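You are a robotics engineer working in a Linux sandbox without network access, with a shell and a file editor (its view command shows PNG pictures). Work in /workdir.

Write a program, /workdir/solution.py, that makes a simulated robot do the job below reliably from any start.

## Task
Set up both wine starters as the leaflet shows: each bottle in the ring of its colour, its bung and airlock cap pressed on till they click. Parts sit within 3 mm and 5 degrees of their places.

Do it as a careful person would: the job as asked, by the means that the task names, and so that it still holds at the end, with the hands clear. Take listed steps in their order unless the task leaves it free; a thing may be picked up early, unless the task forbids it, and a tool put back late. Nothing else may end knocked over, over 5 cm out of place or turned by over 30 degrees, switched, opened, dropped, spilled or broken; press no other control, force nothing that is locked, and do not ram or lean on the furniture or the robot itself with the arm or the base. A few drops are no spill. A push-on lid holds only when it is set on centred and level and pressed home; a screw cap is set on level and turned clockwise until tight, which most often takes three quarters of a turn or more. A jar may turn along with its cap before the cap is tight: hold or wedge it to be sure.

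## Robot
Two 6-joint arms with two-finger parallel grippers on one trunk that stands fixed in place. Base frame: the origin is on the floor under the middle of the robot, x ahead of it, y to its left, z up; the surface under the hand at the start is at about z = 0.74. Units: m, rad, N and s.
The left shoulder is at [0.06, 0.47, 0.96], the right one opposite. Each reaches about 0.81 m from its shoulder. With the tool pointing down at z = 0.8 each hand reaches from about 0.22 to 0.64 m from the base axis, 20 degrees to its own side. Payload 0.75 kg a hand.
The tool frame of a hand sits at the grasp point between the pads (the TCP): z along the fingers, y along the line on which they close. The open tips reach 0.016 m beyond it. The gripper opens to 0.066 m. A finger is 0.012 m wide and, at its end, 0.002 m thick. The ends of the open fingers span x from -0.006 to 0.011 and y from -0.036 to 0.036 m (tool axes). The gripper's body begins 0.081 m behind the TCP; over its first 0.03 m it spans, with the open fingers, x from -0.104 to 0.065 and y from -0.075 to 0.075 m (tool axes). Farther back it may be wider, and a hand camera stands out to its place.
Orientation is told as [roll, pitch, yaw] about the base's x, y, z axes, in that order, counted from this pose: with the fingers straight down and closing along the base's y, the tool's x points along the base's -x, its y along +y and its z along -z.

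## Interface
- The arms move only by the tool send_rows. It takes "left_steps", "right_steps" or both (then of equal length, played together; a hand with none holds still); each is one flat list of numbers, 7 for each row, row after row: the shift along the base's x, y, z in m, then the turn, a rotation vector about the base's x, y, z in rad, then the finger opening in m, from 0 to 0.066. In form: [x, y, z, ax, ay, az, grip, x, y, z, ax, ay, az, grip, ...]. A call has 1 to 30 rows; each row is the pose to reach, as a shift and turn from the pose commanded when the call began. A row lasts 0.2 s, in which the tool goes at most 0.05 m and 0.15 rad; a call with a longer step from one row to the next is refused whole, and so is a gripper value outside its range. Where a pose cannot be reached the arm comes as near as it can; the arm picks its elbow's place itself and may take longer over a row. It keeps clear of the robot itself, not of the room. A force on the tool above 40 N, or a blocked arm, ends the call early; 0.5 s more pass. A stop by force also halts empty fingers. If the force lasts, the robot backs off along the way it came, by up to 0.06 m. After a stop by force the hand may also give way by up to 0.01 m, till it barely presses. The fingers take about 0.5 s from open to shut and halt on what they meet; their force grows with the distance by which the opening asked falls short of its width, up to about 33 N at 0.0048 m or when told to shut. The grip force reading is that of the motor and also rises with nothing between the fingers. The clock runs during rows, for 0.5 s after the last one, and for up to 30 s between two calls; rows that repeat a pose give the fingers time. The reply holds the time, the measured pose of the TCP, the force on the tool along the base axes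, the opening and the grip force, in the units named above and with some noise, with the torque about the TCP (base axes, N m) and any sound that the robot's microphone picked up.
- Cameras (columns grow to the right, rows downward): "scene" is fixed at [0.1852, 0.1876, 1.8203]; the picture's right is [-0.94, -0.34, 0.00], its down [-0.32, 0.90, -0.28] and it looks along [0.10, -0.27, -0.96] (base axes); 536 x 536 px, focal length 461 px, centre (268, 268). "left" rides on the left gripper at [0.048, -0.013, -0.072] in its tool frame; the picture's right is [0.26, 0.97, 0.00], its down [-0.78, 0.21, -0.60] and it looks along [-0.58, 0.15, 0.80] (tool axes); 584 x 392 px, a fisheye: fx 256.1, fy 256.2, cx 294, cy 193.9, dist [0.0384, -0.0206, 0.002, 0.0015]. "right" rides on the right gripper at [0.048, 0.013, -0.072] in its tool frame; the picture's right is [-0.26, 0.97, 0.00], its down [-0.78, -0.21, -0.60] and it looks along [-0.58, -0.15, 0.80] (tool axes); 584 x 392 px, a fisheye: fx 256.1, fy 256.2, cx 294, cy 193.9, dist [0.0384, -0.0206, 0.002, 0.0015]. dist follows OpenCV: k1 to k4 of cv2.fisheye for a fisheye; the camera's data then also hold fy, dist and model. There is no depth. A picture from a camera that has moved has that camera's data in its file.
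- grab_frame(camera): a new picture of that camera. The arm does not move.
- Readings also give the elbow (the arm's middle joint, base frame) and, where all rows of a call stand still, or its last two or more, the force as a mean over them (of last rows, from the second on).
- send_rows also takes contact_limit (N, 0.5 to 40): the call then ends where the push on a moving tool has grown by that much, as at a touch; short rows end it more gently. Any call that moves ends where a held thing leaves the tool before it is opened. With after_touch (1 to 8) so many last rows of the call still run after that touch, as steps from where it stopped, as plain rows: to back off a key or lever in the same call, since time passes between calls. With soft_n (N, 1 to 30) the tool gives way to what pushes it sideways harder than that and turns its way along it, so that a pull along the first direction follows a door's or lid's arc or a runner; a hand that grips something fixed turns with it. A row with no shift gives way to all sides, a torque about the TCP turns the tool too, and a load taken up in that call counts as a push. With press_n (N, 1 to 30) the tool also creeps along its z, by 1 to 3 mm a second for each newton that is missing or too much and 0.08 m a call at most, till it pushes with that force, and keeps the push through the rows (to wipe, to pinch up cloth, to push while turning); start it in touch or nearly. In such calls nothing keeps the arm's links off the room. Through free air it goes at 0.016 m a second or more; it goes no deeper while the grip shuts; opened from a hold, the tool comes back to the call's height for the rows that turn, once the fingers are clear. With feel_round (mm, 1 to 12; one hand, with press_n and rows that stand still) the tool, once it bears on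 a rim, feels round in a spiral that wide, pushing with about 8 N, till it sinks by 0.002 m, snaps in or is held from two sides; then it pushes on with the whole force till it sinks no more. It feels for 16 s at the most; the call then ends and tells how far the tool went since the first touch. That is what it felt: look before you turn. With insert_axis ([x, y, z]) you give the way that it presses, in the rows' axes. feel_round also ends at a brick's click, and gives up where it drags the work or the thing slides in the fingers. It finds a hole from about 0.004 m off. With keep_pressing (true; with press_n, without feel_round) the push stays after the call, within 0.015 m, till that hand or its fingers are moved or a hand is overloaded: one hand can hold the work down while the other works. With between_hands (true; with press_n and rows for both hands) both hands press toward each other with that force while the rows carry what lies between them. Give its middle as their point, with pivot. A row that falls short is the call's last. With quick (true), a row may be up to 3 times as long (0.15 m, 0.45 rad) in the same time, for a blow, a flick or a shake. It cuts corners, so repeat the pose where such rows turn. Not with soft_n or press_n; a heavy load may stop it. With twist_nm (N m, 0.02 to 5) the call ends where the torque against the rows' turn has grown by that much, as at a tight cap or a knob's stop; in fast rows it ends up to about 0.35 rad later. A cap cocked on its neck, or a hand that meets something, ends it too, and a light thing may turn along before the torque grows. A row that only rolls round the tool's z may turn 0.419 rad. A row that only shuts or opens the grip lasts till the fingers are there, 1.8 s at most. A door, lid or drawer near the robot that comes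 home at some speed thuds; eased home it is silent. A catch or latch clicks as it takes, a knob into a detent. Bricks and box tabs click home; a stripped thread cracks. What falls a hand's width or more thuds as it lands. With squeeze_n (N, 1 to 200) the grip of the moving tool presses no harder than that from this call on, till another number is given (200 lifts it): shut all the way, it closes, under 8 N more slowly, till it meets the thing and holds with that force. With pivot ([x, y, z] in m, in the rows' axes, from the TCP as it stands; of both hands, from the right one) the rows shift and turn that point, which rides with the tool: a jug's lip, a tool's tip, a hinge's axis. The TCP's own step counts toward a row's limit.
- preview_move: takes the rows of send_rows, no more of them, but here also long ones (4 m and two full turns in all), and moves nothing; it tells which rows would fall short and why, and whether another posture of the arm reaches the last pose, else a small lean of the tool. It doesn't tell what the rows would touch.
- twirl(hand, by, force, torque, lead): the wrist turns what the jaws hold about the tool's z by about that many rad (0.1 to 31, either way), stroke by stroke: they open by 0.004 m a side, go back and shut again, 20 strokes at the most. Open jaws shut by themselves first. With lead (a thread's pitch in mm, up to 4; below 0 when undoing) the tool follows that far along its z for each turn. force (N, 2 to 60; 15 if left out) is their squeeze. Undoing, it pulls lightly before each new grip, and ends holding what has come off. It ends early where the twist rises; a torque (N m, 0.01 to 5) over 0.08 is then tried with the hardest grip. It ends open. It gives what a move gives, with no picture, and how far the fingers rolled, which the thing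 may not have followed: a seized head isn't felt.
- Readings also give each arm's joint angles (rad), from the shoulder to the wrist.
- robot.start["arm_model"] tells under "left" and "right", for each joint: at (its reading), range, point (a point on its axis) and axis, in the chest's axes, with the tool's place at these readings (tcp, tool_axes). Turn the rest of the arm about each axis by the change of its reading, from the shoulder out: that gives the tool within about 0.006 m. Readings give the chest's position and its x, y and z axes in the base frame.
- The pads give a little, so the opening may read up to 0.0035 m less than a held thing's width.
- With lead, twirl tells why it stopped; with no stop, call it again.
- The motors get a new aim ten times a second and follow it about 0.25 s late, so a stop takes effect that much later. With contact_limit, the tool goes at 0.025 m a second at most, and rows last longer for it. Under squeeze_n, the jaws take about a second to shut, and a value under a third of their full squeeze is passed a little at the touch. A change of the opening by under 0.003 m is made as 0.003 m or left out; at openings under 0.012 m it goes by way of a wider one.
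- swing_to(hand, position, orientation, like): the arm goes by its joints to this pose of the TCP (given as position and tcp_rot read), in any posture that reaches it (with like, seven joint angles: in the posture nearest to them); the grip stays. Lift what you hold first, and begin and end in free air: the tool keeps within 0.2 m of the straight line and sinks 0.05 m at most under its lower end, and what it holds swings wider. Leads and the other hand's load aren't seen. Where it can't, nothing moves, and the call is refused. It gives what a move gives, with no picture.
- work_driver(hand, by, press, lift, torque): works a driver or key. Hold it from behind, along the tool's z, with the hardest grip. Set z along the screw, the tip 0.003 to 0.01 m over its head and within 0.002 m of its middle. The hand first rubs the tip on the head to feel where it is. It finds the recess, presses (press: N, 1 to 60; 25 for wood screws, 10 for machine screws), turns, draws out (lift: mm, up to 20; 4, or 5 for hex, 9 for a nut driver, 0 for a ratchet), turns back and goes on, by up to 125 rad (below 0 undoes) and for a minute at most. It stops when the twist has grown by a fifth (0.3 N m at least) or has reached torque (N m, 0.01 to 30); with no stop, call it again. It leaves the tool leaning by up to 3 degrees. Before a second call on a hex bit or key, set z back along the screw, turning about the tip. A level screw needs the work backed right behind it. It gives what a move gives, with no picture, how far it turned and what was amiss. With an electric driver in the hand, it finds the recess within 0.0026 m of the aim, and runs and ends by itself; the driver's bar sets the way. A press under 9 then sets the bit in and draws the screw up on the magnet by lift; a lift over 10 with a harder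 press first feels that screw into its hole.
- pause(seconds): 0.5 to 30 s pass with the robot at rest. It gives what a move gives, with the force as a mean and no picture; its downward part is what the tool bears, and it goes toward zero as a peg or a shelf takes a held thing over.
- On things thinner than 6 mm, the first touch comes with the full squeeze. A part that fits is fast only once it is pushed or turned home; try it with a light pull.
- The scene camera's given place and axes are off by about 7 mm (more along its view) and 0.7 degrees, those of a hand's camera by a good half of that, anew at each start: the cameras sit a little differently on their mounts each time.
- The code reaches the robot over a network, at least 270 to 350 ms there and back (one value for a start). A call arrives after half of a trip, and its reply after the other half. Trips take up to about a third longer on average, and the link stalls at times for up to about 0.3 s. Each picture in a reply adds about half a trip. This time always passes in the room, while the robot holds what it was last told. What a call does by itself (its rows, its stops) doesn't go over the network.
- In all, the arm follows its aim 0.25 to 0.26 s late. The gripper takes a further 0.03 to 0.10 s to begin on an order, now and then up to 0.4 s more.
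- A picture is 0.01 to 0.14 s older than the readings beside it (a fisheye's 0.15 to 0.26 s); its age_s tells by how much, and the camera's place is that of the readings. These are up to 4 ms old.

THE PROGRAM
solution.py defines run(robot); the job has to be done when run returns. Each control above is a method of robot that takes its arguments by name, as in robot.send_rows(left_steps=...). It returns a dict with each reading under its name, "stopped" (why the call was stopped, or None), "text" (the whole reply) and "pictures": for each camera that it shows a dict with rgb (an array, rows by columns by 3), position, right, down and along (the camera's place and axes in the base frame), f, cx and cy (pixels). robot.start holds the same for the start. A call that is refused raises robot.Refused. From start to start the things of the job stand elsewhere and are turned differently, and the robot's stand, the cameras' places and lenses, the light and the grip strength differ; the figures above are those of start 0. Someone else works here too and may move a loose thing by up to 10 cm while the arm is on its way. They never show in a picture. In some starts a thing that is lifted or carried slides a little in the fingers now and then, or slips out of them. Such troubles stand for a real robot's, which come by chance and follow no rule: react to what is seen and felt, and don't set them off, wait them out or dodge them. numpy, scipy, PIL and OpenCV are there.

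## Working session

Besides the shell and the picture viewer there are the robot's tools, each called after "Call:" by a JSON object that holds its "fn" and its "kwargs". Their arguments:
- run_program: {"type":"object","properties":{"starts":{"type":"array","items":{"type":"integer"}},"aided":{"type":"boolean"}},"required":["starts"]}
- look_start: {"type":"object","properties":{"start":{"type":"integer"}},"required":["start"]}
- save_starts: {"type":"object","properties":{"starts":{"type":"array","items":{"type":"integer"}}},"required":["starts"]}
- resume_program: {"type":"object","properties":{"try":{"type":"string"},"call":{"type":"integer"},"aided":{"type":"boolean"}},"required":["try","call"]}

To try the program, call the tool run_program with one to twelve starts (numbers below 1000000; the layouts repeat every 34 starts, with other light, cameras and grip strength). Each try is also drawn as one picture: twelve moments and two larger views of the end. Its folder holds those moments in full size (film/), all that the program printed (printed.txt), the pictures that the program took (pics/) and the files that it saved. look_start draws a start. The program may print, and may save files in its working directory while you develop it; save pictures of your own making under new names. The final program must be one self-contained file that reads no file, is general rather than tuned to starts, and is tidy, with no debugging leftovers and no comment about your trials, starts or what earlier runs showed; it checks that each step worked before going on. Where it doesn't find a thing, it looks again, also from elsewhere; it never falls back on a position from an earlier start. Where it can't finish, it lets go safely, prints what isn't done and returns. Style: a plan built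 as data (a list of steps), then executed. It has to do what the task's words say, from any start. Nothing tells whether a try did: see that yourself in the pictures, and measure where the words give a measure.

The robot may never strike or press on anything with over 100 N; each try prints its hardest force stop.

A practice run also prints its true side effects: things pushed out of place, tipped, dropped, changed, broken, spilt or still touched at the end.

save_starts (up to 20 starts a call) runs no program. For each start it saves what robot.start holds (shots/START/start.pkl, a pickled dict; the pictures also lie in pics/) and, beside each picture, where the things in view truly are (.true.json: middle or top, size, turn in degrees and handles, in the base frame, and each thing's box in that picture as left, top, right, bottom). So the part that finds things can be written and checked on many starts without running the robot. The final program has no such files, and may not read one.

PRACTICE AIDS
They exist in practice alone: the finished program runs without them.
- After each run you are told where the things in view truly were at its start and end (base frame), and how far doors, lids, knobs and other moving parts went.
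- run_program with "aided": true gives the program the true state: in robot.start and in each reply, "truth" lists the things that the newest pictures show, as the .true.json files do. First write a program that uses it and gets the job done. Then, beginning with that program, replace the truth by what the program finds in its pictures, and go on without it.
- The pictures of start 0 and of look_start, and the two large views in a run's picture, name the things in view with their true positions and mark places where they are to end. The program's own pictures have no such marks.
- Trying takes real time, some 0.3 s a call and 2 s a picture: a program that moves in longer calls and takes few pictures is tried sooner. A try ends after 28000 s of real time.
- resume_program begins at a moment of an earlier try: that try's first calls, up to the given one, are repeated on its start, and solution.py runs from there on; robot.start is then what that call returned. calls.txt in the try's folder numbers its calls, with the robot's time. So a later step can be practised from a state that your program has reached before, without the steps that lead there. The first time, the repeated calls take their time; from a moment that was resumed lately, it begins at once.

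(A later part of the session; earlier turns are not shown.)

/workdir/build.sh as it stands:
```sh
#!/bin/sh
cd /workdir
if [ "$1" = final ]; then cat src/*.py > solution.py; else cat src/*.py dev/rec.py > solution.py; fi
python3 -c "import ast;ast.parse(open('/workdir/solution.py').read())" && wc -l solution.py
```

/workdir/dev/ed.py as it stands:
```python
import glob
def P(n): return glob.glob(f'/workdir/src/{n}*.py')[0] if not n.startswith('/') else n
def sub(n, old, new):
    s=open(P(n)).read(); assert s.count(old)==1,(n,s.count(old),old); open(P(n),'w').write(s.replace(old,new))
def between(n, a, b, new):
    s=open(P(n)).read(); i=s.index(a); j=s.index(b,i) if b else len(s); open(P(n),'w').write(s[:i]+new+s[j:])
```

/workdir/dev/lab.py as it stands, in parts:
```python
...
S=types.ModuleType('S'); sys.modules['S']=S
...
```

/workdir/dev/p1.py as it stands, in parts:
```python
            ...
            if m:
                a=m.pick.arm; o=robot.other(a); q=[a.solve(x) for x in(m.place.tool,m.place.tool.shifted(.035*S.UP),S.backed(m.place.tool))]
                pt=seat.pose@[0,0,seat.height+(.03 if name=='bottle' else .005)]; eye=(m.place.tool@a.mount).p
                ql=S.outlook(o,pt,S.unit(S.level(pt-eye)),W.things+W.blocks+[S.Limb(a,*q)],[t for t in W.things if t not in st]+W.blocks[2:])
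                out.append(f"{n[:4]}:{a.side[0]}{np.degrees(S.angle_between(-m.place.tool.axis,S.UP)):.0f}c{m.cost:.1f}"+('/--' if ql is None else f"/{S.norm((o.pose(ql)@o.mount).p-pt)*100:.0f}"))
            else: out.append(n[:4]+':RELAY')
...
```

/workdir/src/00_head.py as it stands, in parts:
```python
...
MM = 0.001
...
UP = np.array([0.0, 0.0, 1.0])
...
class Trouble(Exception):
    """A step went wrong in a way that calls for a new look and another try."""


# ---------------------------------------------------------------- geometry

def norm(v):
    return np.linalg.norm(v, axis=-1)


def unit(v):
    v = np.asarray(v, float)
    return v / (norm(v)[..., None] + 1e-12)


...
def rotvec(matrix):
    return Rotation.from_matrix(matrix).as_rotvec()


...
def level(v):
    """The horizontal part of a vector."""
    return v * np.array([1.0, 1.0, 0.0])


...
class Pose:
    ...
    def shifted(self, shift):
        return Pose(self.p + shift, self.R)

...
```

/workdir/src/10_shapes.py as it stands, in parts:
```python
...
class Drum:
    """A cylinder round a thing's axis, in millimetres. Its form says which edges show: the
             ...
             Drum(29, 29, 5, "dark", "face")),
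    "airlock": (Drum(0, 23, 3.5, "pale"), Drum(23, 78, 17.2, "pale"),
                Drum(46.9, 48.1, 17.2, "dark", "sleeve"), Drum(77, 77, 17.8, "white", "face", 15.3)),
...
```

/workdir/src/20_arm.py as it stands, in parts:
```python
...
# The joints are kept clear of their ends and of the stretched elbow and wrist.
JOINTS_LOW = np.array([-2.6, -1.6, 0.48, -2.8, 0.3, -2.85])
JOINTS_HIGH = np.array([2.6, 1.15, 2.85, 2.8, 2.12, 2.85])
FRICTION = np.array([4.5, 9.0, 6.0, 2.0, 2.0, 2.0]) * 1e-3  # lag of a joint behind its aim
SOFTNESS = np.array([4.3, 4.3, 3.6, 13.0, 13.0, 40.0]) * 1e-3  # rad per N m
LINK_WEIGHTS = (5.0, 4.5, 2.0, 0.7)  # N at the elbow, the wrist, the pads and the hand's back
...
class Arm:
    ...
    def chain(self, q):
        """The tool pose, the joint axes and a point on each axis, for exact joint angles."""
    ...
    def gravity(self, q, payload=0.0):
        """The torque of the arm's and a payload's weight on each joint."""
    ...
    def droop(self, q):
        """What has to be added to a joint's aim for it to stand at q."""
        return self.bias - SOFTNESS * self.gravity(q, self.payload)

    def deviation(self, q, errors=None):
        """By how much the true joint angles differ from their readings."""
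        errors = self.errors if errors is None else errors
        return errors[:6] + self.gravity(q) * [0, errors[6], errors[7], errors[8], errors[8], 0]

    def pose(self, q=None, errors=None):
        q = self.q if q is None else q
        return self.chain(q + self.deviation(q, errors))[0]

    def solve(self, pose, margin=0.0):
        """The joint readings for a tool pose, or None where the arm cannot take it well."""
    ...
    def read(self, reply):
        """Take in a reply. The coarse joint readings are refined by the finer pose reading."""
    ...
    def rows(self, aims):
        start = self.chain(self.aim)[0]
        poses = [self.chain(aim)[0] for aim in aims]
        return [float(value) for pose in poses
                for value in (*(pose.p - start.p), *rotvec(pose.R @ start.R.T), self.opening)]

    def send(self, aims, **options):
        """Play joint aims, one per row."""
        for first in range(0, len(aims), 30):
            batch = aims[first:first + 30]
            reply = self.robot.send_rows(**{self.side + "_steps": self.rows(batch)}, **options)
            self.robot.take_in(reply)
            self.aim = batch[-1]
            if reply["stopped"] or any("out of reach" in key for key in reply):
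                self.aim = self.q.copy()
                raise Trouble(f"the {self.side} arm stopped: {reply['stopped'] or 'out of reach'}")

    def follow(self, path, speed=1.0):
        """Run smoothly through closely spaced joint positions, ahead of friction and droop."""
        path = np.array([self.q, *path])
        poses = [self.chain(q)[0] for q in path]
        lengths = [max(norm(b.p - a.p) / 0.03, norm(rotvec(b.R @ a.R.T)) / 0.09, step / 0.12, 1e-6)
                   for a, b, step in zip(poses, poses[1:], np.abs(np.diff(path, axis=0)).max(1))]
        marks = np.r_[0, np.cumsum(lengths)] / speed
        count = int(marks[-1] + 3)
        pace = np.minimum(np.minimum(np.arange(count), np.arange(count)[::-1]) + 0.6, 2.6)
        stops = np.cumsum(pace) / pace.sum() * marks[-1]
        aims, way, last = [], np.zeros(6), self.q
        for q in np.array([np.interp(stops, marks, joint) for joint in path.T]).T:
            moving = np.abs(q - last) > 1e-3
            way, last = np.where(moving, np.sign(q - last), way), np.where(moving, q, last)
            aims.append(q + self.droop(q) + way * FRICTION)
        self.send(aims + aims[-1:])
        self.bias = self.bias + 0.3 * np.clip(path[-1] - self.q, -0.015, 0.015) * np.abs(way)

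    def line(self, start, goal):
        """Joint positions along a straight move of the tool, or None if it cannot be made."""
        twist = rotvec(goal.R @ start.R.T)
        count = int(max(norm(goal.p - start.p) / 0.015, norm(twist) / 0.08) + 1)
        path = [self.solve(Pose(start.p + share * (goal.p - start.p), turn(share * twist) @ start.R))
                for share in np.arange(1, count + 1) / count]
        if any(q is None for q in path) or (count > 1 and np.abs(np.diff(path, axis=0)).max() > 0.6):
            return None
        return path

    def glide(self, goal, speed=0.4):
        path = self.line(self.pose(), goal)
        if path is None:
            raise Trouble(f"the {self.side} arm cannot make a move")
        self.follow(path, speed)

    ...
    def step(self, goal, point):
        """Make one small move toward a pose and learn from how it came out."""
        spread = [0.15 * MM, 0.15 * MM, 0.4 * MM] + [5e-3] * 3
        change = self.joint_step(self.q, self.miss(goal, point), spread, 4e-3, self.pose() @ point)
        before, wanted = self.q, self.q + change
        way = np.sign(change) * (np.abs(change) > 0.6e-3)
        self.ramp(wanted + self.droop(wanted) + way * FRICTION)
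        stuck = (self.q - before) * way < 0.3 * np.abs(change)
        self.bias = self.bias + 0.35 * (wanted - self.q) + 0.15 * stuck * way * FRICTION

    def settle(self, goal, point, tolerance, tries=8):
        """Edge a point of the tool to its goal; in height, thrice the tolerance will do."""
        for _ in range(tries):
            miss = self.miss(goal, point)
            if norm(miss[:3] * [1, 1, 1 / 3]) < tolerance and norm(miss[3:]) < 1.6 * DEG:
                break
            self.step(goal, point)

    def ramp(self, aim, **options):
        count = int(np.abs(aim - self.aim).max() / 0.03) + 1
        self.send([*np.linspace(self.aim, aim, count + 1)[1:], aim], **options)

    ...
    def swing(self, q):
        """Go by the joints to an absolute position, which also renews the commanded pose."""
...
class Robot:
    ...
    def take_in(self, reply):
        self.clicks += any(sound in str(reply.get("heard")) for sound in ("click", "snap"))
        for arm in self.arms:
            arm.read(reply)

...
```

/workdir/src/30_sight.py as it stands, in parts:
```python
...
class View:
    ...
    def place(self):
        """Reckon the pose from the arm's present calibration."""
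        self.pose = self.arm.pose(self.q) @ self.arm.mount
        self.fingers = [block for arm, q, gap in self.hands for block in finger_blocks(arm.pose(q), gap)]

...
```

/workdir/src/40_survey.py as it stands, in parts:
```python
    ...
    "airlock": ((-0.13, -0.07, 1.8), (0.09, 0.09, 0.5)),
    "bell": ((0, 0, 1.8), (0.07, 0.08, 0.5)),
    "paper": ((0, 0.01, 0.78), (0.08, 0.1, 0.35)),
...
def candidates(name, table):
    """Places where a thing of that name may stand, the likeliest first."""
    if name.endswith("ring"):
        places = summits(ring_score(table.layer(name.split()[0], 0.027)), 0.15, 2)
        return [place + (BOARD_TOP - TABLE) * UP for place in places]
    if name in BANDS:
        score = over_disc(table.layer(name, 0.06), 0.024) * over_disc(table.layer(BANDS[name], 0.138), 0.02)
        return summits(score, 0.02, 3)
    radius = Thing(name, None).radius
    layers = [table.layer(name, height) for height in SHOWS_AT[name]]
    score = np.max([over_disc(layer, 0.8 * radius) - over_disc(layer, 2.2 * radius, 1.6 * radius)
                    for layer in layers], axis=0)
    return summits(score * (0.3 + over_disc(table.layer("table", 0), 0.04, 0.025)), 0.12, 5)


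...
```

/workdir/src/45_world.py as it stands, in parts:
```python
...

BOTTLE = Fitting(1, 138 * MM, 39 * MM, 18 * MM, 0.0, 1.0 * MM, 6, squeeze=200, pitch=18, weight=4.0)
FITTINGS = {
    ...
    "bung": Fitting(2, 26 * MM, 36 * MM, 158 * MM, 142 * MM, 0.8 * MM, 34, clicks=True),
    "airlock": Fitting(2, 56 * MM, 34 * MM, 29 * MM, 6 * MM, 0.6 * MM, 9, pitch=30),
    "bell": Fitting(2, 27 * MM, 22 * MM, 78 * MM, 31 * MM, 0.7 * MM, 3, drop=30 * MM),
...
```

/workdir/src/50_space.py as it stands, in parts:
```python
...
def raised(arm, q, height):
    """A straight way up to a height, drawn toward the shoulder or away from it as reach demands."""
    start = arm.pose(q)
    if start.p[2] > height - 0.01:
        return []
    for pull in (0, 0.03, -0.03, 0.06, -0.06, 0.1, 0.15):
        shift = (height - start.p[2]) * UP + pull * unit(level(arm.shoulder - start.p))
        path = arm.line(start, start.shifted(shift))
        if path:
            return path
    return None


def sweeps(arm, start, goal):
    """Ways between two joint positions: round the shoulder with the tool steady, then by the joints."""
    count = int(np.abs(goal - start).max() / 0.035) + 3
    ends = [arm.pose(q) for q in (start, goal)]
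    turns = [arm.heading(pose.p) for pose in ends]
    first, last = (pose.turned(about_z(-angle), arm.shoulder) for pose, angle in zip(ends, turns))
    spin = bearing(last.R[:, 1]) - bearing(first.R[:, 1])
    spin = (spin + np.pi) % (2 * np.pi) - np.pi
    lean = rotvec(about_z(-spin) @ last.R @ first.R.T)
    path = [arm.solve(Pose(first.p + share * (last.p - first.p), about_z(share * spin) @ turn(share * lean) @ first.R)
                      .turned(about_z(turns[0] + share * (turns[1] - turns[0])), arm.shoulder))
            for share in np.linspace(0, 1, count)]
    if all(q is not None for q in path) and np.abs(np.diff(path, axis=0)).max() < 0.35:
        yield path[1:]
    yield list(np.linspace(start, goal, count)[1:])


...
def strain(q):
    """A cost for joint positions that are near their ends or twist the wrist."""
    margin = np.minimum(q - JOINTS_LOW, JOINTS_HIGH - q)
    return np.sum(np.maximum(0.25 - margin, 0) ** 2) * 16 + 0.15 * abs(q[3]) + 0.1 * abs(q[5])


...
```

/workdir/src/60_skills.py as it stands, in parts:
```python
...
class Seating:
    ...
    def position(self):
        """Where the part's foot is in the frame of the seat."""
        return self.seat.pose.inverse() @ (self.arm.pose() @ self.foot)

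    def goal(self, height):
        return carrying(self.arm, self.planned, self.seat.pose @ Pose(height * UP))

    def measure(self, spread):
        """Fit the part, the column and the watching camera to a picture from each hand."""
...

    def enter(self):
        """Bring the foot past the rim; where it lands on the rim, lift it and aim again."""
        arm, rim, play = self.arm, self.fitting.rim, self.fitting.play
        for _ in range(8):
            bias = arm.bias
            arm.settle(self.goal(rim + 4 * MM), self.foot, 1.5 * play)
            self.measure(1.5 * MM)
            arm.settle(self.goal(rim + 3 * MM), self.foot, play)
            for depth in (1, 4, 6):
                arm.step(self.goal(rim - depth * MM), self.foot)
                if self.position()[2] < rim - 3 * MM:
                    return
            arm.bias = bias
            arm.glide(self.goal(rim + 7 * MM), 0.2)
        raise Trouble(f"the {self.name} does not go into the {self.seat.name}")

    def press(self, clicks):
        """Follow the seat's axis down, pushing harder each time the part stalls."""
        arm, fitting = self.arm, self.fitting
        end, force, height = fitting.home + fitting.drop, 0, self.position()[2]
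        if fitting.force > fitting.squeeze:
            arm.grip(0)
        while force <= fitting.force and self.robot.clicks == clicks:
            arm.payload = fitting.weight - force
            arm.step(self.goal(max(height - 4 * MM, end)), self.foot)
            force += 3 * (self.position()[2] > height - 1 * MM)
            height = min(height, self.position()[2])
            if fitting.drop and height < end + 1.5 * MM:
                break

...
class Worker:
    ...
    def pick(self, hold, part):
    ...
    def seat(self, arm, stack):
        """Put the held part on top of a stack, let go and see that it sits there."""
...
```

```bash
cd /workdir/dev; python3 - <<'EOF'
from ed import *
sub('40','"bell": ((0, 0, 1.8), (0.07, 0.08, 0.5))','"bell": ((-0.03, -0.02, 1.8), (0.09, 0.1, 0.5))')
sub('40','0.025)), 0.12, 5)','0.025)), 0.12, 7)')
sub('20','''FRICTION = np.array([4.5, 9.0, 6.0, 2.0, 2.0, 2.0]) * 1e-3  # lag of a joint behind its aim
''','''FRICTION = np.array([4.3, 3.7, 5.2, 2.0, 1.6, 2.0]) * 1e-3  # the lag of a joint behind its aim
LOAD_FRICTION = np.array([0, 1.5, 0.5, 0, 0, 0]) * 1e-3  # further lag per N m
''')
sub('20','[-2.6, -1.6, 0.48,','[-2.6, -1.6, 0.56,')
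sub('20','''    def deviation(''','''    def lag(self, q):
        return FRICTION + LOAD_FRICTION * np.abs(self.gravity(q, self.payload))

    def deviation(''')
between('20','    def send(self','    def line(self','''    def send(self, aims, **options):
        """Play joint aims, one per row."""
        for first in range(0, len(aims), 30):
            batch = aims[first:first + 30]
            reply = self.robot.send_rows(**{self.side + "_steps": self.rows(batch)}, **options)
            self.robot.take_in(reply)
            self.aim = batch[-1]
            if reply["stopped"] or any("out of reach" in key for key in reply):
                self.aim = self.q
                self.swing(self.q)
                kind = Overload if "force" in str(reply["stopped"]) else Trouble
                raise kind(f"the {self.side} arm was {reply['stopped'] or 'out of reach'}")

    def follow(self, path, speed=1.0):
        """Run through closely spaced joint positions. Friction alone can set off the force stop
        of a stretched arm, so after one such stop the rest is tried more slowly."""
        try:
            self.sweep(path, speed)
        except Overload:
            self.sweep(path[norm(np.array(path) - self.q).argmin():], speed / 2)

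    def sweep(self, path, speed):
        """Play a path smoothly, with the aims ahead of friction and droop."""
        path = np.array([self.q, *path])
        poses = [self.chain(q)[0] for q in path]
        lengths = [max(norm(b.p - a.p) / 0.03, norm(rotvec(b.R @ a.R.T)) / 0.09, step / 0.12, 1e-6)
                   for a, b, step in zip(poses, poses[1:], np.abs(np.diff(path, axis=0)).max(1))]
        marks = np.r_[0, np.cumsum(lengths)] / speed
        count = int(marks[-1] + 3)
        pace = np.minimum(np.minimum(np.arange(count), np.arange(count)[::-1]) + 0.6, 2.6)
        stops = np.cumsum(pace) / pace.sum() * marks[-1]
        aims, way, last = [], np.zeros(6), self.q
        for q in np.array([np.interp(stops, marks, joint) for joint in path.T]).T:
            moving = np.abs(q - last) > 1e-3
            way, last = np.where(moving, np.sign(q - last), way), np.where(moving, q, last)
            aims.append(q + self.droop(q) + way * self.lag(q))
        self.send(aims + aims[-1:])
        self.bias = self.bias + 0.3 * np.clip(path[-1] - self.q, -0.015, 0.015) * np.abs(way)

''')
sub('20','''        way = np.sign(change) * (np.abs(change) > 0.6e-3)
        self.ramp(wanted + self.droop(wanted) + way * FRICTION)
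        stuck = (self.q - before) * way < 0.3 * np.abs(change)
        self.bias = self.bias + 0.35 * (wanted - self.q) + 0.15 * stuck * way * FRICTION''','''        lead = np.sign(change) * (np.abs(change) > 0.6e-3) * self.lag(wanted)
        self.ramp(wanted + self.droop(wanted) + lead)
        stuck = (self.q - before) * change < 0.3 * change ** 2
        self.bias = self.bias + 0.35 * (wanted - self.q) + 0.15 * stuck * lead''')
sub('20','def ramp(self, aim, **options):','def ramp(self, aim):')
sub('20','aim], **options)','aim])')
sub('00','''another try."""
''','''another try."""


class Overload(Trouble):
    """The robot ended a move because of the force that it read."""
''')
sub('45','weight=4.0','weight=4.8')
sub('45','29 * MM, 6 * MM, 0.6 * MM, 9,','29 * MM, 5 * MM, 0.7 * MM, 6,')
sub('10','Drum(0, 23, 3.5, "pale"), Drum(23, 78','Drum(0, 24, 3.5, "pale"), Drum(24, 78')
sub('50','''    """A cost for joint positions that are near their ends or twist the wrist."""
    margin = np.minimum(q - JOINTS_LOW, JOINTS_HIGH - q)
    return np.sum(np.maximum(0.25 - margin, 0) ** 2) * 16 + 0.15 * abs(q[3]) + 0.1 * abs(q[5])''','''    """A cost for joint positions that are near their ends, stretch the elbow or twist the wrist."""
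    margin = np.minimum(q - JOINTS_LOW, JOINTS_HIGH - q)
    return 16 * np.sum(np.maximum([0.25, 0.25, 0.5, 0.25, 0.25, 0.25] - margin, 0) ** 2) + 0.15 * abs(q[3]) + 0.1 * abs(q[5])''')
between('50','    for pull in (0, 0.03','def sweeps','''    inward = unit(level(arm.shoulder - start.p))
    paths = [arm.line(start, start.shifted((height - start.p[2]) * UP + pull * inward))
             for pull in (0, 0.03, -0.03, 0.06, -0.06, 0.1, 0.15)]
    return min(filter(None, paths), key=lambda path: max(strain(path[-1]), strain(q) + 0.3), default=None)


''')
between('60','    def enter(self):','    def press','''    def enter(self):
        """Bring the foot past the rim; where it lands on the rim, lift it and aim again."""
        arm, rim, play = self.arm, self.fitting.rim, self.fitting.play
        for _ in range(8):
            arm.settle(self.goal(rim + 4 * MM), self.foot, 1.5 * play)
            self.measure(1.5 * MM)
            arm.settle(self.goal(rim + 3 * MM), self.foot, play)
            bias = arm.bias
            if self.sink():
                return
            arm.bias = bias
            arm.glide(self.goal(rim + 7 * MM), 0.2)
        raise Trouble(f"the {self.name} does not go into the {self.seat.name}")

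    def sink(self):
        """Go down in small steps and tell whether the foot got past the rim without stalling on it."""
        rim, stalls = self.fitting.rim, 0
        for _ in range(8):
            height = self.position()[2]
            if height < rim - 3 * MM or stalls == 3:
                break
            self.arm.step(self.goal(min(height, rim + 3 * MM) - 3.5 * MM), self.foot)
            stalls += height - 0.8 * MM < self.position()[2] < rim + 1.5 * MM
        return self.position()[2] < rim - 3 * MM

''')
sub('/workdir/dev/p1.py',".shifted(.035*S.UP)",".shifted(S.LIFT*S.UP)")
sub('/workdir/dev/p1.py',"c{m.cost:.1f}\"+('/--' if ql is None else f\"/{S.norm((o.pose(ql)@o.mount).p-pt)*100:.0f}\"))","c{m.cost:.1f}e{min(a.solve(t.shifted(h*S.UP))[2] for t in(m.pick.tool,m.place.tool) for h in(0,S.LIFT)):.2f}\"+('/--' if ql is None else ''))")
EOF
../build.sh; (timeout 280 python3 p1.py 0 17 > o1.txt 2>&1 & timeout 280 python3 p1.py 17 34 > o2.txt 2>&1; wait); cat o1.txt o2.txt | sed 's/plum/P/g;s/appl/A/g;s/bung/G/g;s/airl/L/g;s/bell/B/g;s/cap/C/g;s/e0\./e./g'
```

```text
1632 solution.py
0 P:l27c0.6e1.02 A:l27c0.8e.93 G:l35c0.3e1.17 G:l35c0.2e1.09 L:r65c2.0e1.32 L:r27c0.5e1.00 B:r35c0.4e1.75 B:l35c0.9e.87 C:r27c2.2e1.64 C:r35c1.5e1.08 1
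1 P:l35c1.1e1.03 A:l55c2.8e.87 G:l35c0.5e.95 G:l55c1.9e.92 L:r55c1.8e.97 L:r27c1.0e1.19 B:l44c0.8e1.01 B:r35c0.4e1.29 C:l44c2.0e1.05 C:r35c1.4e1.32 2
2 P:r35c1.1e.93 A:l44c2.2e.86 G:l35c0.2e1.21 G:r35c0.2e1.18 L:r35c0.7e.95 L:r27c0.5e1.40 B:l35c0.2e1.12 B:r35c0.4e1.48 C:r44c1.9e1.14 C:r35c1.5e1.51 1
3 P:l65c3.5e.92 A:l35c0.9e1.06 G:r35c0.2e1.06 G:l35c0.4e.98 L:r35c0.7e.96 L:l35c1.1e.87 B:r44c0.8e1.11 B:RELAY C:r44c1.9e1.14 C:l44c1.9e1.08 2
4 P:l18c0.0e1.11 A:l44c1.6e1.04 G:l35c0.3e1.39 G:r35c0.3e1.31 L:r55c1.9e.98 L:r27c0.5e1.01 B:l35c0.2e1.27 B:r35c0.8e1.13 C:RELAY C:r35c1.5e1.17 1
5 P:l18c0.0e1.32 A:l44c2.3e.82 G:l35c0.3e1.30 G:l35c0.5e.98 L:r55c1.8e1.01 L:r27c0.4e1.10 B:r55c1.6e.98 B:r35c0.4e1.21 C:l35c1.4e1.47 C:r35c1.4e1.24 1
6 P:l65c4.3e.80 A:l27c0.7e.99 G:RELAY G:l35c0.3e1.14 L:r44c1.0e1.06 L:r27c0.4e.98 B:r44c0.9e.96 B:l35c0.5e.93 C:r44c1.9e1.00 C:r35c1.5e1.14 2
7 P:l35c1.3e.94 A:r18c0.0e1.03 G:l35c0.9e.85 G:l55c1.9e.90 L:l44c1.0e1.03 L:r27c0.2e1.10 B:r55c2.5e.80 B:r35c0.3e1.21 C:l44c2.1e.96 C:r35c1.5e1.24 2
8 P:l18c0.0e1.64 A:l18c0.1e.99 G:l35c0.5e1.85 G:r18c2.2e1.19 L:l27c0.3e1.29 L:r27c0.3e1.56 B:r35c1.3e.91 B:r35c0.3e1.20 C:r35c1.6e.96 C:r35c1.9e1.65 2
9 P:l55c2.5e.94 A:l27c0.7e1.04 G:l55c1.8e.99 G:l35c0.3e1.18 L:r44c1.3e.93 L:r27c0.5e1.20 B:r44c2.4e.82 B:r35c0.3e1.30 C:r44c2.5e.86 C:r35c1.7e1.33 2
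10 P:l18c0.0e1.28 A:l27c0.8e.96 G:l35c0.6e1.76 G:l35c0.5e1.12 L:r35c0.9e.90 L:r27c0.5e1.37 B:r44c0.8e1.07 B:r35c0.3e1.45 C:l27c1.8e1.29 C:r35c1.4e1.30 2
11 P:l44c1.9e.90 A:l27c0.4e1.04 G:l55c1.6e1.00 G:l35c0.3e1.18 L:r27c0.7e.88 L:r27c0.4e1.50 B:l55c3.4e.95 B:r35c0.4e1.57 C:r35c1.5e1.05 C:r35c1.9e1.59 2
12 P:l27c0.4e1.09 A:l44c1.7e.94 G:l35c0.3e1.22 G:l44c1.4e.86 L:r35c1.1e.84 L:r65c5.5e.74 B:r35c0.7e.89 B:l55c1.7e.97 C:r35c1.7e.94 C:RELAY 2
13 P:l27c0.4e1.07 A:l44c2.2e.85 G:l35c0.3e1.32 G:r35c0.8e1.13 L:l55c2.4e.98 L:r27c0.4e1.45 B:l35c0.5e.99 B:r35c0.3e1.28 C:r35c1.6e1.02 C:r35c1.5e1.55 1
14 P:l35c1.9e.81 A:l18c0.1e1.01 G:l35c0.3e1.34 G:l35c0.5e1.32 L:r27c0.2e1.11 L:r44c1.1e.96 B:r35c0.3e1.29 B:r44c1.5e.85 C:r35c1.5e1.32 C:r44c2.4e.89 2
15 P:l65c5.7e.65 A:l27c0.6e1.00 G:r35c0.5e.94 G:l35c0.3e1.15 L:r44c1.3e1.10 L:r35c1.1e.84 B:r44c0.8e1.00 B:r44c0.8e1.02 C:r35c3.8e.73 C:r44c1.9e1.05 2
16 P:l35c1.2e.98 A:l65c3.4e.87 G:l35c0.7e.90 G:r35c0.6e.96 L:r27c0.4e1.44 L:r35c0.7e.97 B:r35c0.4e1.51 B:r35c1.1e.85 C:r35c1.5e1.54 C:r35c1.9e.90 2
17 P:l27c1.2e.88 A:l55c2.7e.90 G:l35c0.3e1.05 G:l55c2.4e.84 L:r27c0.3e1.36 L:r35c0.9e.89 B:r35c0.4e1.44 B:l55c3.7e.67 C:r35c1.5e1.47 C:r44c2.0e1.09 2
18 P:l18c0.0e1.35 A:l27c0.5e1.01 G:l35c0.4e1.63 G:l35c0.3e1.16 L:r44c1.7e.85 L:r27c0.8e1.29 B:l35c0.3e1.20 B:r35c0.3e1.38 C:r44c3.3e.77 C:r27c1.8e1.23 2
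19 P:l18c0.0e1.26 A:l35c1.2e.94 G:l35c0.3e1.28 G:r35c0.4e1.01 L:r44c1.1e1.10 L:r27c0.4e1.37 B:l35c0.4e1.39 B:r27c0.6e1.27 C:r44c2.9e1.04 C:r35c1.5e1.48 2
20 P:l18c0.0e1.63 A:l18c0.6e.86 G:l35c0.5e1.52 G:l35c0.3e1.27 L:l44c1.7e.90 L:r27c0.3e1.09 B:l35c1.0e.87 B:r44c1.7e.97 C:RELAY C:r35c1.5e1.23 1
21 P:l35c1.3e.95 A:RELAY G:l35c0.9e.87 G:r44c1.6e.97 L:r27c0.2e1.02 L:r44c1.8e.87 B:r35c0.3e1.14 B:r55c1.5e1.02 C:r35c1.6e1.17 C:r44c3.1e.79 2
22 P:l35c1.1e1.00 A:l18c0.0e1.42 G:l35c0.7e.92 G:l35c0.7e1.70 L:r27c0.5e1.29 L:r27c0.5e1.26 B:r35c0.4e1.37 B:r35c0.3e1.35 C:r35c1.4e1.25 C:r35c1.5e1.31 1
23 P:l18c0.0e1.18 A:l35c1.6e.86 G:l35c1.9e1.06 G:l44c0.8e1.06 L:r55c1.9e.94 L:RELAY B:r55c1.7e.90 B:RELAY C:r55c4.7e.92 C:RELAY 2
24 P:l18c0.0e1.29 A:l35c1.0e1.03 G:l35c0.4e1.58 G:l35c0.6e.96 L:r44c1.6e.87 L:r27c0.4e1.22 B:l35c0.4e1.42 B:r35c0.4e1.31 C:l35c1.4e1.14 C:r35c1.5e1.34 1
25 P:l18c0.3e1.52 A:l18c0.0e1.55 G:l25c3.3e1.15 G:l35c0.6e2.06 L:RELAY L:r55c1.8e.95 B:l35c0.2e1.14 B:r55c1.7e.91 C:l35c1.4e1.28 C:r55c4.9e.94 1
26 P:l18c0.0e1.03 A:l44c2.1e.87 G:l35c0.7e1.38 G:r35c0.4e1.17 L:r35c1.4e.82 L:r27c0.5e1.55 B:l35c0.5e1.20 B:r35c0.4e1.61 C:r35c2.0e.96 C:r35c1.4e1.31 1
27 P:l35c1.5e.91 A:l18c0.7e.88 G:l44c0.8e1.09 G:l35c0.3e1.24 L:r44c1.0e1.06 L:r27c0.5e1.35 B:l44c1.2e.89 B:r35c0.4e1.43 C:r44c2.0e.99 C:r27c2.3e1.29 2
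28 P:l27c0.6e1.05 A:l18c0.0e1.08 G:l35c0.2e1.19 G:l35c0.5e1.30 L:r27c0.4e1.45 L:r27c0.7e.90 B:r35c0.4e1.53 B:r35c0.4e1.03 C:r35c1.5e1.31 C:r35c1.6e1.07 1
29 P:l27c0.8e.92 A:l44c1.6e1.01 G:l35c0.3e1.51 G:l44c1.6e.95 L:r27c0.3e1.29 L:r27c0.5e1.81 B:r35c0.3e1.38 B:r35c0.4e1.85 C:r35c1.5e1.41 C:r35c1.6e1.88 2
30 P:l18c0.0e1.13 A:l27c0.9e.96 G:l35c0.3e1.45 G:l35c0.3e1.11 L:r27c0.5e1.77 L:r27c0.4e1.50 B:r35c0.4e1.87 B:r35c0.3e1.17 C:r35c1.5e1.90 C:r35c1.6e1.60 1
31 P:l18c0.0e1.23 A:l35c1.3e.99 G:l35c0.4e1.30 G:l35c0.7e.91 L:l27c0.6e1.25 L:r27c0.5e1.57 B:l35c0.4e1.47 B:r35c0.4e1.01 C:r35c1.6e1.10 C:r35c1.5e1.29 1
32 P:l27c0.5e.99 A:r65c4.4e.79 G:l35c0.4e1.14 G:l55c4.3e.64 L:l44c1.4e.94 L:r27c0.3e.97 B:r35c0.4e1.30 B:r35c1.0e1.22 C:r35c1.7e1.17 C:r35c1.4e1.41 2
33 P:l18c0.2e1.06 A:r27c0.4e1.07 G:l35c0.3e1.25 G:l55c1.8e1.04 L:r44c4.7e.86 L:r27c0.4e1.39 B:l35c0.3e1.22 B:r35c0.6e1.17 C:l35c1.4e1.13 C:r35c1.5e1.50 2
```

Call:
{"fn": "run_program", "kwargs": {"starts": [1,2], "aided": true}}

```text
start 1: the program crashed; ended at 410 s after 231 calls; force stops 0; side effects: none; picture: runs/017_start1/film.png
truly, at the start (base frame, m): bottle board middle [0.515, -0.031, 0.756], turned -110.0 degrees; plum starter bottle middle [0.42, 0.267, 0.819], turned -11.0 degrees; airlock middle [0.402, -0.28, 0.779], turned 32.0 degrees; airlock bell middle [0.286, -0.017, 0.755], turned 49.0 degrees; apple starter bottle middle [0.498, 0.403, 0.819], turned 25.0 degrees; airlock middle [0.238, -0.406, 0.779], turned 42.0 degrees; airlock bell middle [0.267, -0.077, 0.755], turned 79.0 degrees; bored bung middle [0.435, 0.169, 0.754], turned -88.0 degrees; airlock cap middle [0.253, -0.144, 0.746], turned 91.0 degrees; bored bung middle [0.328, 0.206, 0.754], turned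 88.0 degrees; airlock cap middle [0.633, -0.305, 0.746], turned 149.0 degrees; drilled block middle [0.485, -0.275, 0.754], turned -90.0 degrees
truly, at the end (base frame, m): bottle board middle [0.515, -0.031, 0.756], turned -110.0 degrees; plum starter bottle middle [0.542, 0.033, 0.833], turned 7.0 degrees; airlock middle [0.402, -0.28, 0.779], turned 32.0 degrees; airlock bell middle [0.286, -0.017, 0.755], turned 49.0 degrees; apple starter bottle middle [0.493, -0.098, 0.833], turned 95.0 degrees; airlock middle [0.238, -0.406, 0.779], turned 42.0 degrees; airlock bell middle [0.267, -0.077, 0.755], turned 79.0 degrees; bored bung middle [0.406, 0.103, 0.754], turned -89.0 degrees; airlock cap middle [0.253, -0.144, 0.746], turned 91.0 degrees; bored bung middle [0.543, 0.033, 0.911], turned -143.0 degrees; airlock cap middle [0.633, -0.305, 0.746], turned 149.0 degrees; starters leaflet middle [0.768, 0.003, 0.873], turned -93.0 degrees
Traceback (most recent call last):
  File "solution.py", line 1630, in run
    try: _run(_Recorder(robot))
         ~~~~^^^^^^^^^^^^^^^^^^
  File "solution.py", line 1549, in run
    worker.pick(choice.pick, choice.part)
    ~~~~~~~~~~~^^^^^^^^^^^^^^^^^^^^^^^^^^
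  File "solution.py", line 1584, in g
    try: r = f(*a, **k)
             ~^^^^^^^^^
  File "solution.py", line 1469, in pick
    self.find_again(arm, part, 2 * MM)
    ~~~~~~~~~~~~~~~^^^^^^^^^^^^^^^^^^^
  File "solution.py", line 1584, in g
    try: r = f(*a, **k)
             ~^^^^^^^^^
  File "solution.py", line 1449, in find_again
    raise Trouble(f"the {part.name} is not where it was")
<run_path>.Trouble: the bung is not where it was

start 2: the program crashed; ended at 232 s after 128 calls; force stops 0; side effects: starter plum is still touched; picture: runs/017_start2/film.png
truly, at the start (base frame, m): bottle board middle [0.45, -0.039, 0.756], turned -90.0 degrees; plum starter bottle middle [0.576, -0.048, 0.819], turned -46.0 degrees; airlock middle [0.384, -0.244, 0.779], turned -25.0 degrees; airlock bell middle [0.295, -0.277, 0.755], turned -5.0 degrees; apple starter bottle middle [0.414, 0.367, 0.819], turned -13.0 degrees; airlock middle [0.236, -0.252, 0.779], turned 113.0 degrees; airlock bell middle [0.277, -0.144, 0.755], turned 39.0 degrees; bored bung middle [0.603, 0.137, 0.754], turned -8.0 degrees; airlock cap middle [0.396, -0.359, 0.746], turned 20.0 degrees; bored bung middle [0.29, 0.129, 0.754], turned 67.0 degrees; airlock cap middle [0.41, -0.446, 0.746], turned 136.0 degrees; drilled block middle [0.485, -0.325, 0.754], turned -90.0 degrees
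truly, at the end (base frame, m): bottle board middle [0.447, -0.039, 0.756], turned -91.0 degrees; plum starter bottle middle [0.576, -0.049, 0.863], turned -46.0 degrees; airlock middle [0.384, -0.244, 0.779], turned -25.0 degrees; airlock bell middle [0.295, -0.277, 0.755], turned -5.0 degrees; apple starter bottle middle [0.449, -0.109, 0.833], turned 47.0 degrees; airlock middle [0.236, -0.252, 0.779], turned 113.0 degrees; airlock bell middle [0.277, -0.144, 0.755], turned 39.0 degrees; bored bung middle [0.603, 0.137, 0.754], turned -8.0 degrees; airlock cap middle [0.396, -0.359, 0.746], turned 20.0 degrees; bored bung middle [0.29, 0.129, 0.754], turned 67.0 degrees; airlock cap middle [0.41, -0.446, 0.746], turned 136.0 degrees; starters leaflet middle [0.784, -0.105, 0.873], turned -90.0 degrees; drilled block middle [0.485, -0.325, 0.754], turned -90.0 degrees
Traceback (most recent call last):
  File "solution.py", line 1630, in run
    try: _run(_Recorder(robot))
         ~~~~^^^^^^^^^^^^^^^^^^
  File "solution.py", line 1549, in run
    worker.pick(choice.pick, choice.part)
    ~~~~~~~~~~~^^^^^^^^^^^^^^^^^^^^^^^^^^
  File "solution.py", line 1584, in g
    try: r = f(*a, **k)
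             ~^^^^^^^^^
  File "solution.py", line 1478, in pick
    self.check_hold(arm)
    ~~~~~~~~~~~~~~~^^^^^
  File "solution.py", line 1584, in g
    try: r = f(*a, **k)
             ~^^^^^^^^^
  File "solution.py", line 1457, in check_hold
    raise Trouble(f"the {name} is not in the hand as it should be")
<run_path>.Trouble: the plum bottle is not in the hand as it should be
```

```bash
cd /workdir; tail -n 12 runs/017_start1/trace.txt | cut -c1-150; grep -v 'before\|step miss' runs/017_start2/trace.txt | cut -c1-150 | tail -n 48; cd dev; python3 fv.py 017_start2 $(grep ' fit ' ../runs/017_start2/trace.txt | tail -n 3 | awk '{print $4}')
```

```text
[213 377s]       step [  0.2   0.  142.5] ang0.8 load -12 fz 17 gap 37.0
[214 378s]   let_go
[220 386s]     fit 26 bung:1.8/1.9 plum bottle:1.7/2.3
[221 392s]   choose
[221 392s] PICK bung left cost 0.4 pitch 55 [439.9 168.6 739.2]
[225 401s]     fit 27 bung:1.4
[225 401s]   found [440.5 165.9 738.9] tilt0.5
[228 405s]     fit 28 bung:1.4
[228 405s]   found [441.2 166.5 739.8] tilt0.3
[231 410s]     fit 29 bung:0.3
[231 410s] TROUBLE in find_again : the bung is not where it was
[231 410s] end; cpu 22
[54 96s] PICK apple bottle left cost 0.3 pitch 44 [407.5 371.2 742. ]
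[59 118s]     fit 0 apple bottle:2.2
[59 118s]   found [408.7 372.4 741.7] tilt0.4
[62 123s]     fit 1 apple bottle:2.1
[62 123s]   found [409.  371.3 742.7] tilt0.6
[65 127s]     fit 2 apple bottle:1.8
[65 127s]   found [409.6 368.7 740.1] tilt0.7
[70 133s]     fit 3 apple bottle:2.1
[70 133s]   hold pad-on-part h136.3 r2.9 tilt0.4 gap38.3
[73 138s]     fit 4 apple bottle:2.3
[73 138s]   hold pad-on-part h136.2 r3.1 tilt0.8 gap38.3
[73 138s]   seat
[77 150s]   watch
[78 157s]   approach
[81 158s]     fit 5 apple bottle:2.0/1.9 yellow ring:0.0/1.7
[81 158s]   measure [ 4.1  2.8 42.1] ang0.5 pad-on-part h136.5 r2.7 tilt0.5 gap38.3 seat tilt0.3 offset [-2.5 -1.7 -2.2]
[85 162s]     fit 6 apple bottle:2.3/1.9 yellow ring:0.0/1.7
[85 162s]   measure [-1.4 -1.  29.2] ang0.1 pad-on-part h136.4 r3.0 tilt0.2 gap38.3 seat tilt0.2 offset [-2.2 -2.8 -2.2]
[85 162s]   enter
[86 165s]       step [-1.  -1.2 23.8] ang0.0 load 5 fz -3 gap 38.3
[87 166s]       step [-0.7 -1.1 23.2] ang0.0 load 5 fz 1 gap 38.3
[90 168s]     fit 7 apple bottle:2.3/1.9 yellow ring:0.0/1.7
[90 168s]   measure [-0.2 -0.6 21.9] ang0.2 pad-on-part h136.3 r3.1 tilt0.3 gap38.3 seat tilt0.3 offset [-2.3 -2.7 -2.2]
[91 170s]       step [-1.5  3.7 12.8] ang1.1 load 5 fz -4 gap 38.3
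[91 170s]   press
[92 171s]       step [ 1.4  0.4 10.5] ang0.4 load 5 fz -4 gap 38.0
[93 172s]       step [3.7 0.2 8.2] ang0.4 load 5 fz -1 gap 38.0
[94 174s]       step [1.9 0.4 3.8] ang0.4 load 5 fz 1 gap 38.0
[95 175s]       step [ 1.5  1.1 -0.6] ang0.5 load 5 fz -0 gap 38.0
[96 176s]       step [-0.7  1.2 -1. ] ang0.7 load 5 fz -8 gap 38.0
[97 178s]       step [-1.1  1.9 -0.7] ang0.9 load 2 fz -7 gap 38.0
[98 179s]       step [-1.3  1.7 -3.1] ang1.1 load -1 fz -0 gap 38.0
[99 180s]       step [-1.4  1.1 -2.8] ang1.0 load -1 fz -4 gap 38.0
[100 181s]   let_go
[106 189s]     fit 8 apple bottle:2.2/2.1 yellow ring:0.0/1.7
[107 196s]   choose
[107 196s] PICK plum bottle right cost 0.4 pitch 35 [571.6 -44.8 739.8]
[112 209s]     fit 9 plum bottle:2.0
[112 209s]   found [568.9 -44.9 739.8] tilt0.5
[115 214s]     fit 10 plum bottle:1.6
[115 214s]   found [569.2 -44.7 738.4] tilt0.5
[118 218s]     fit 11 plum bottle:1.2
[118 218s]   found [568.7 -44.6 738.4] tilt0.7
[125 227s]     fit 12 plum bottle:1.3
[125 227s]   hold pad-on-part h137.4 r2.6 tilt1.7 gap39.1
[128 231s]     fit 13 plum bottle:0.7
[128 231s] TROUBLE in check_hold : the plum bottle is not in the hand as it should be
[128 231s] end; cpu 14
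```

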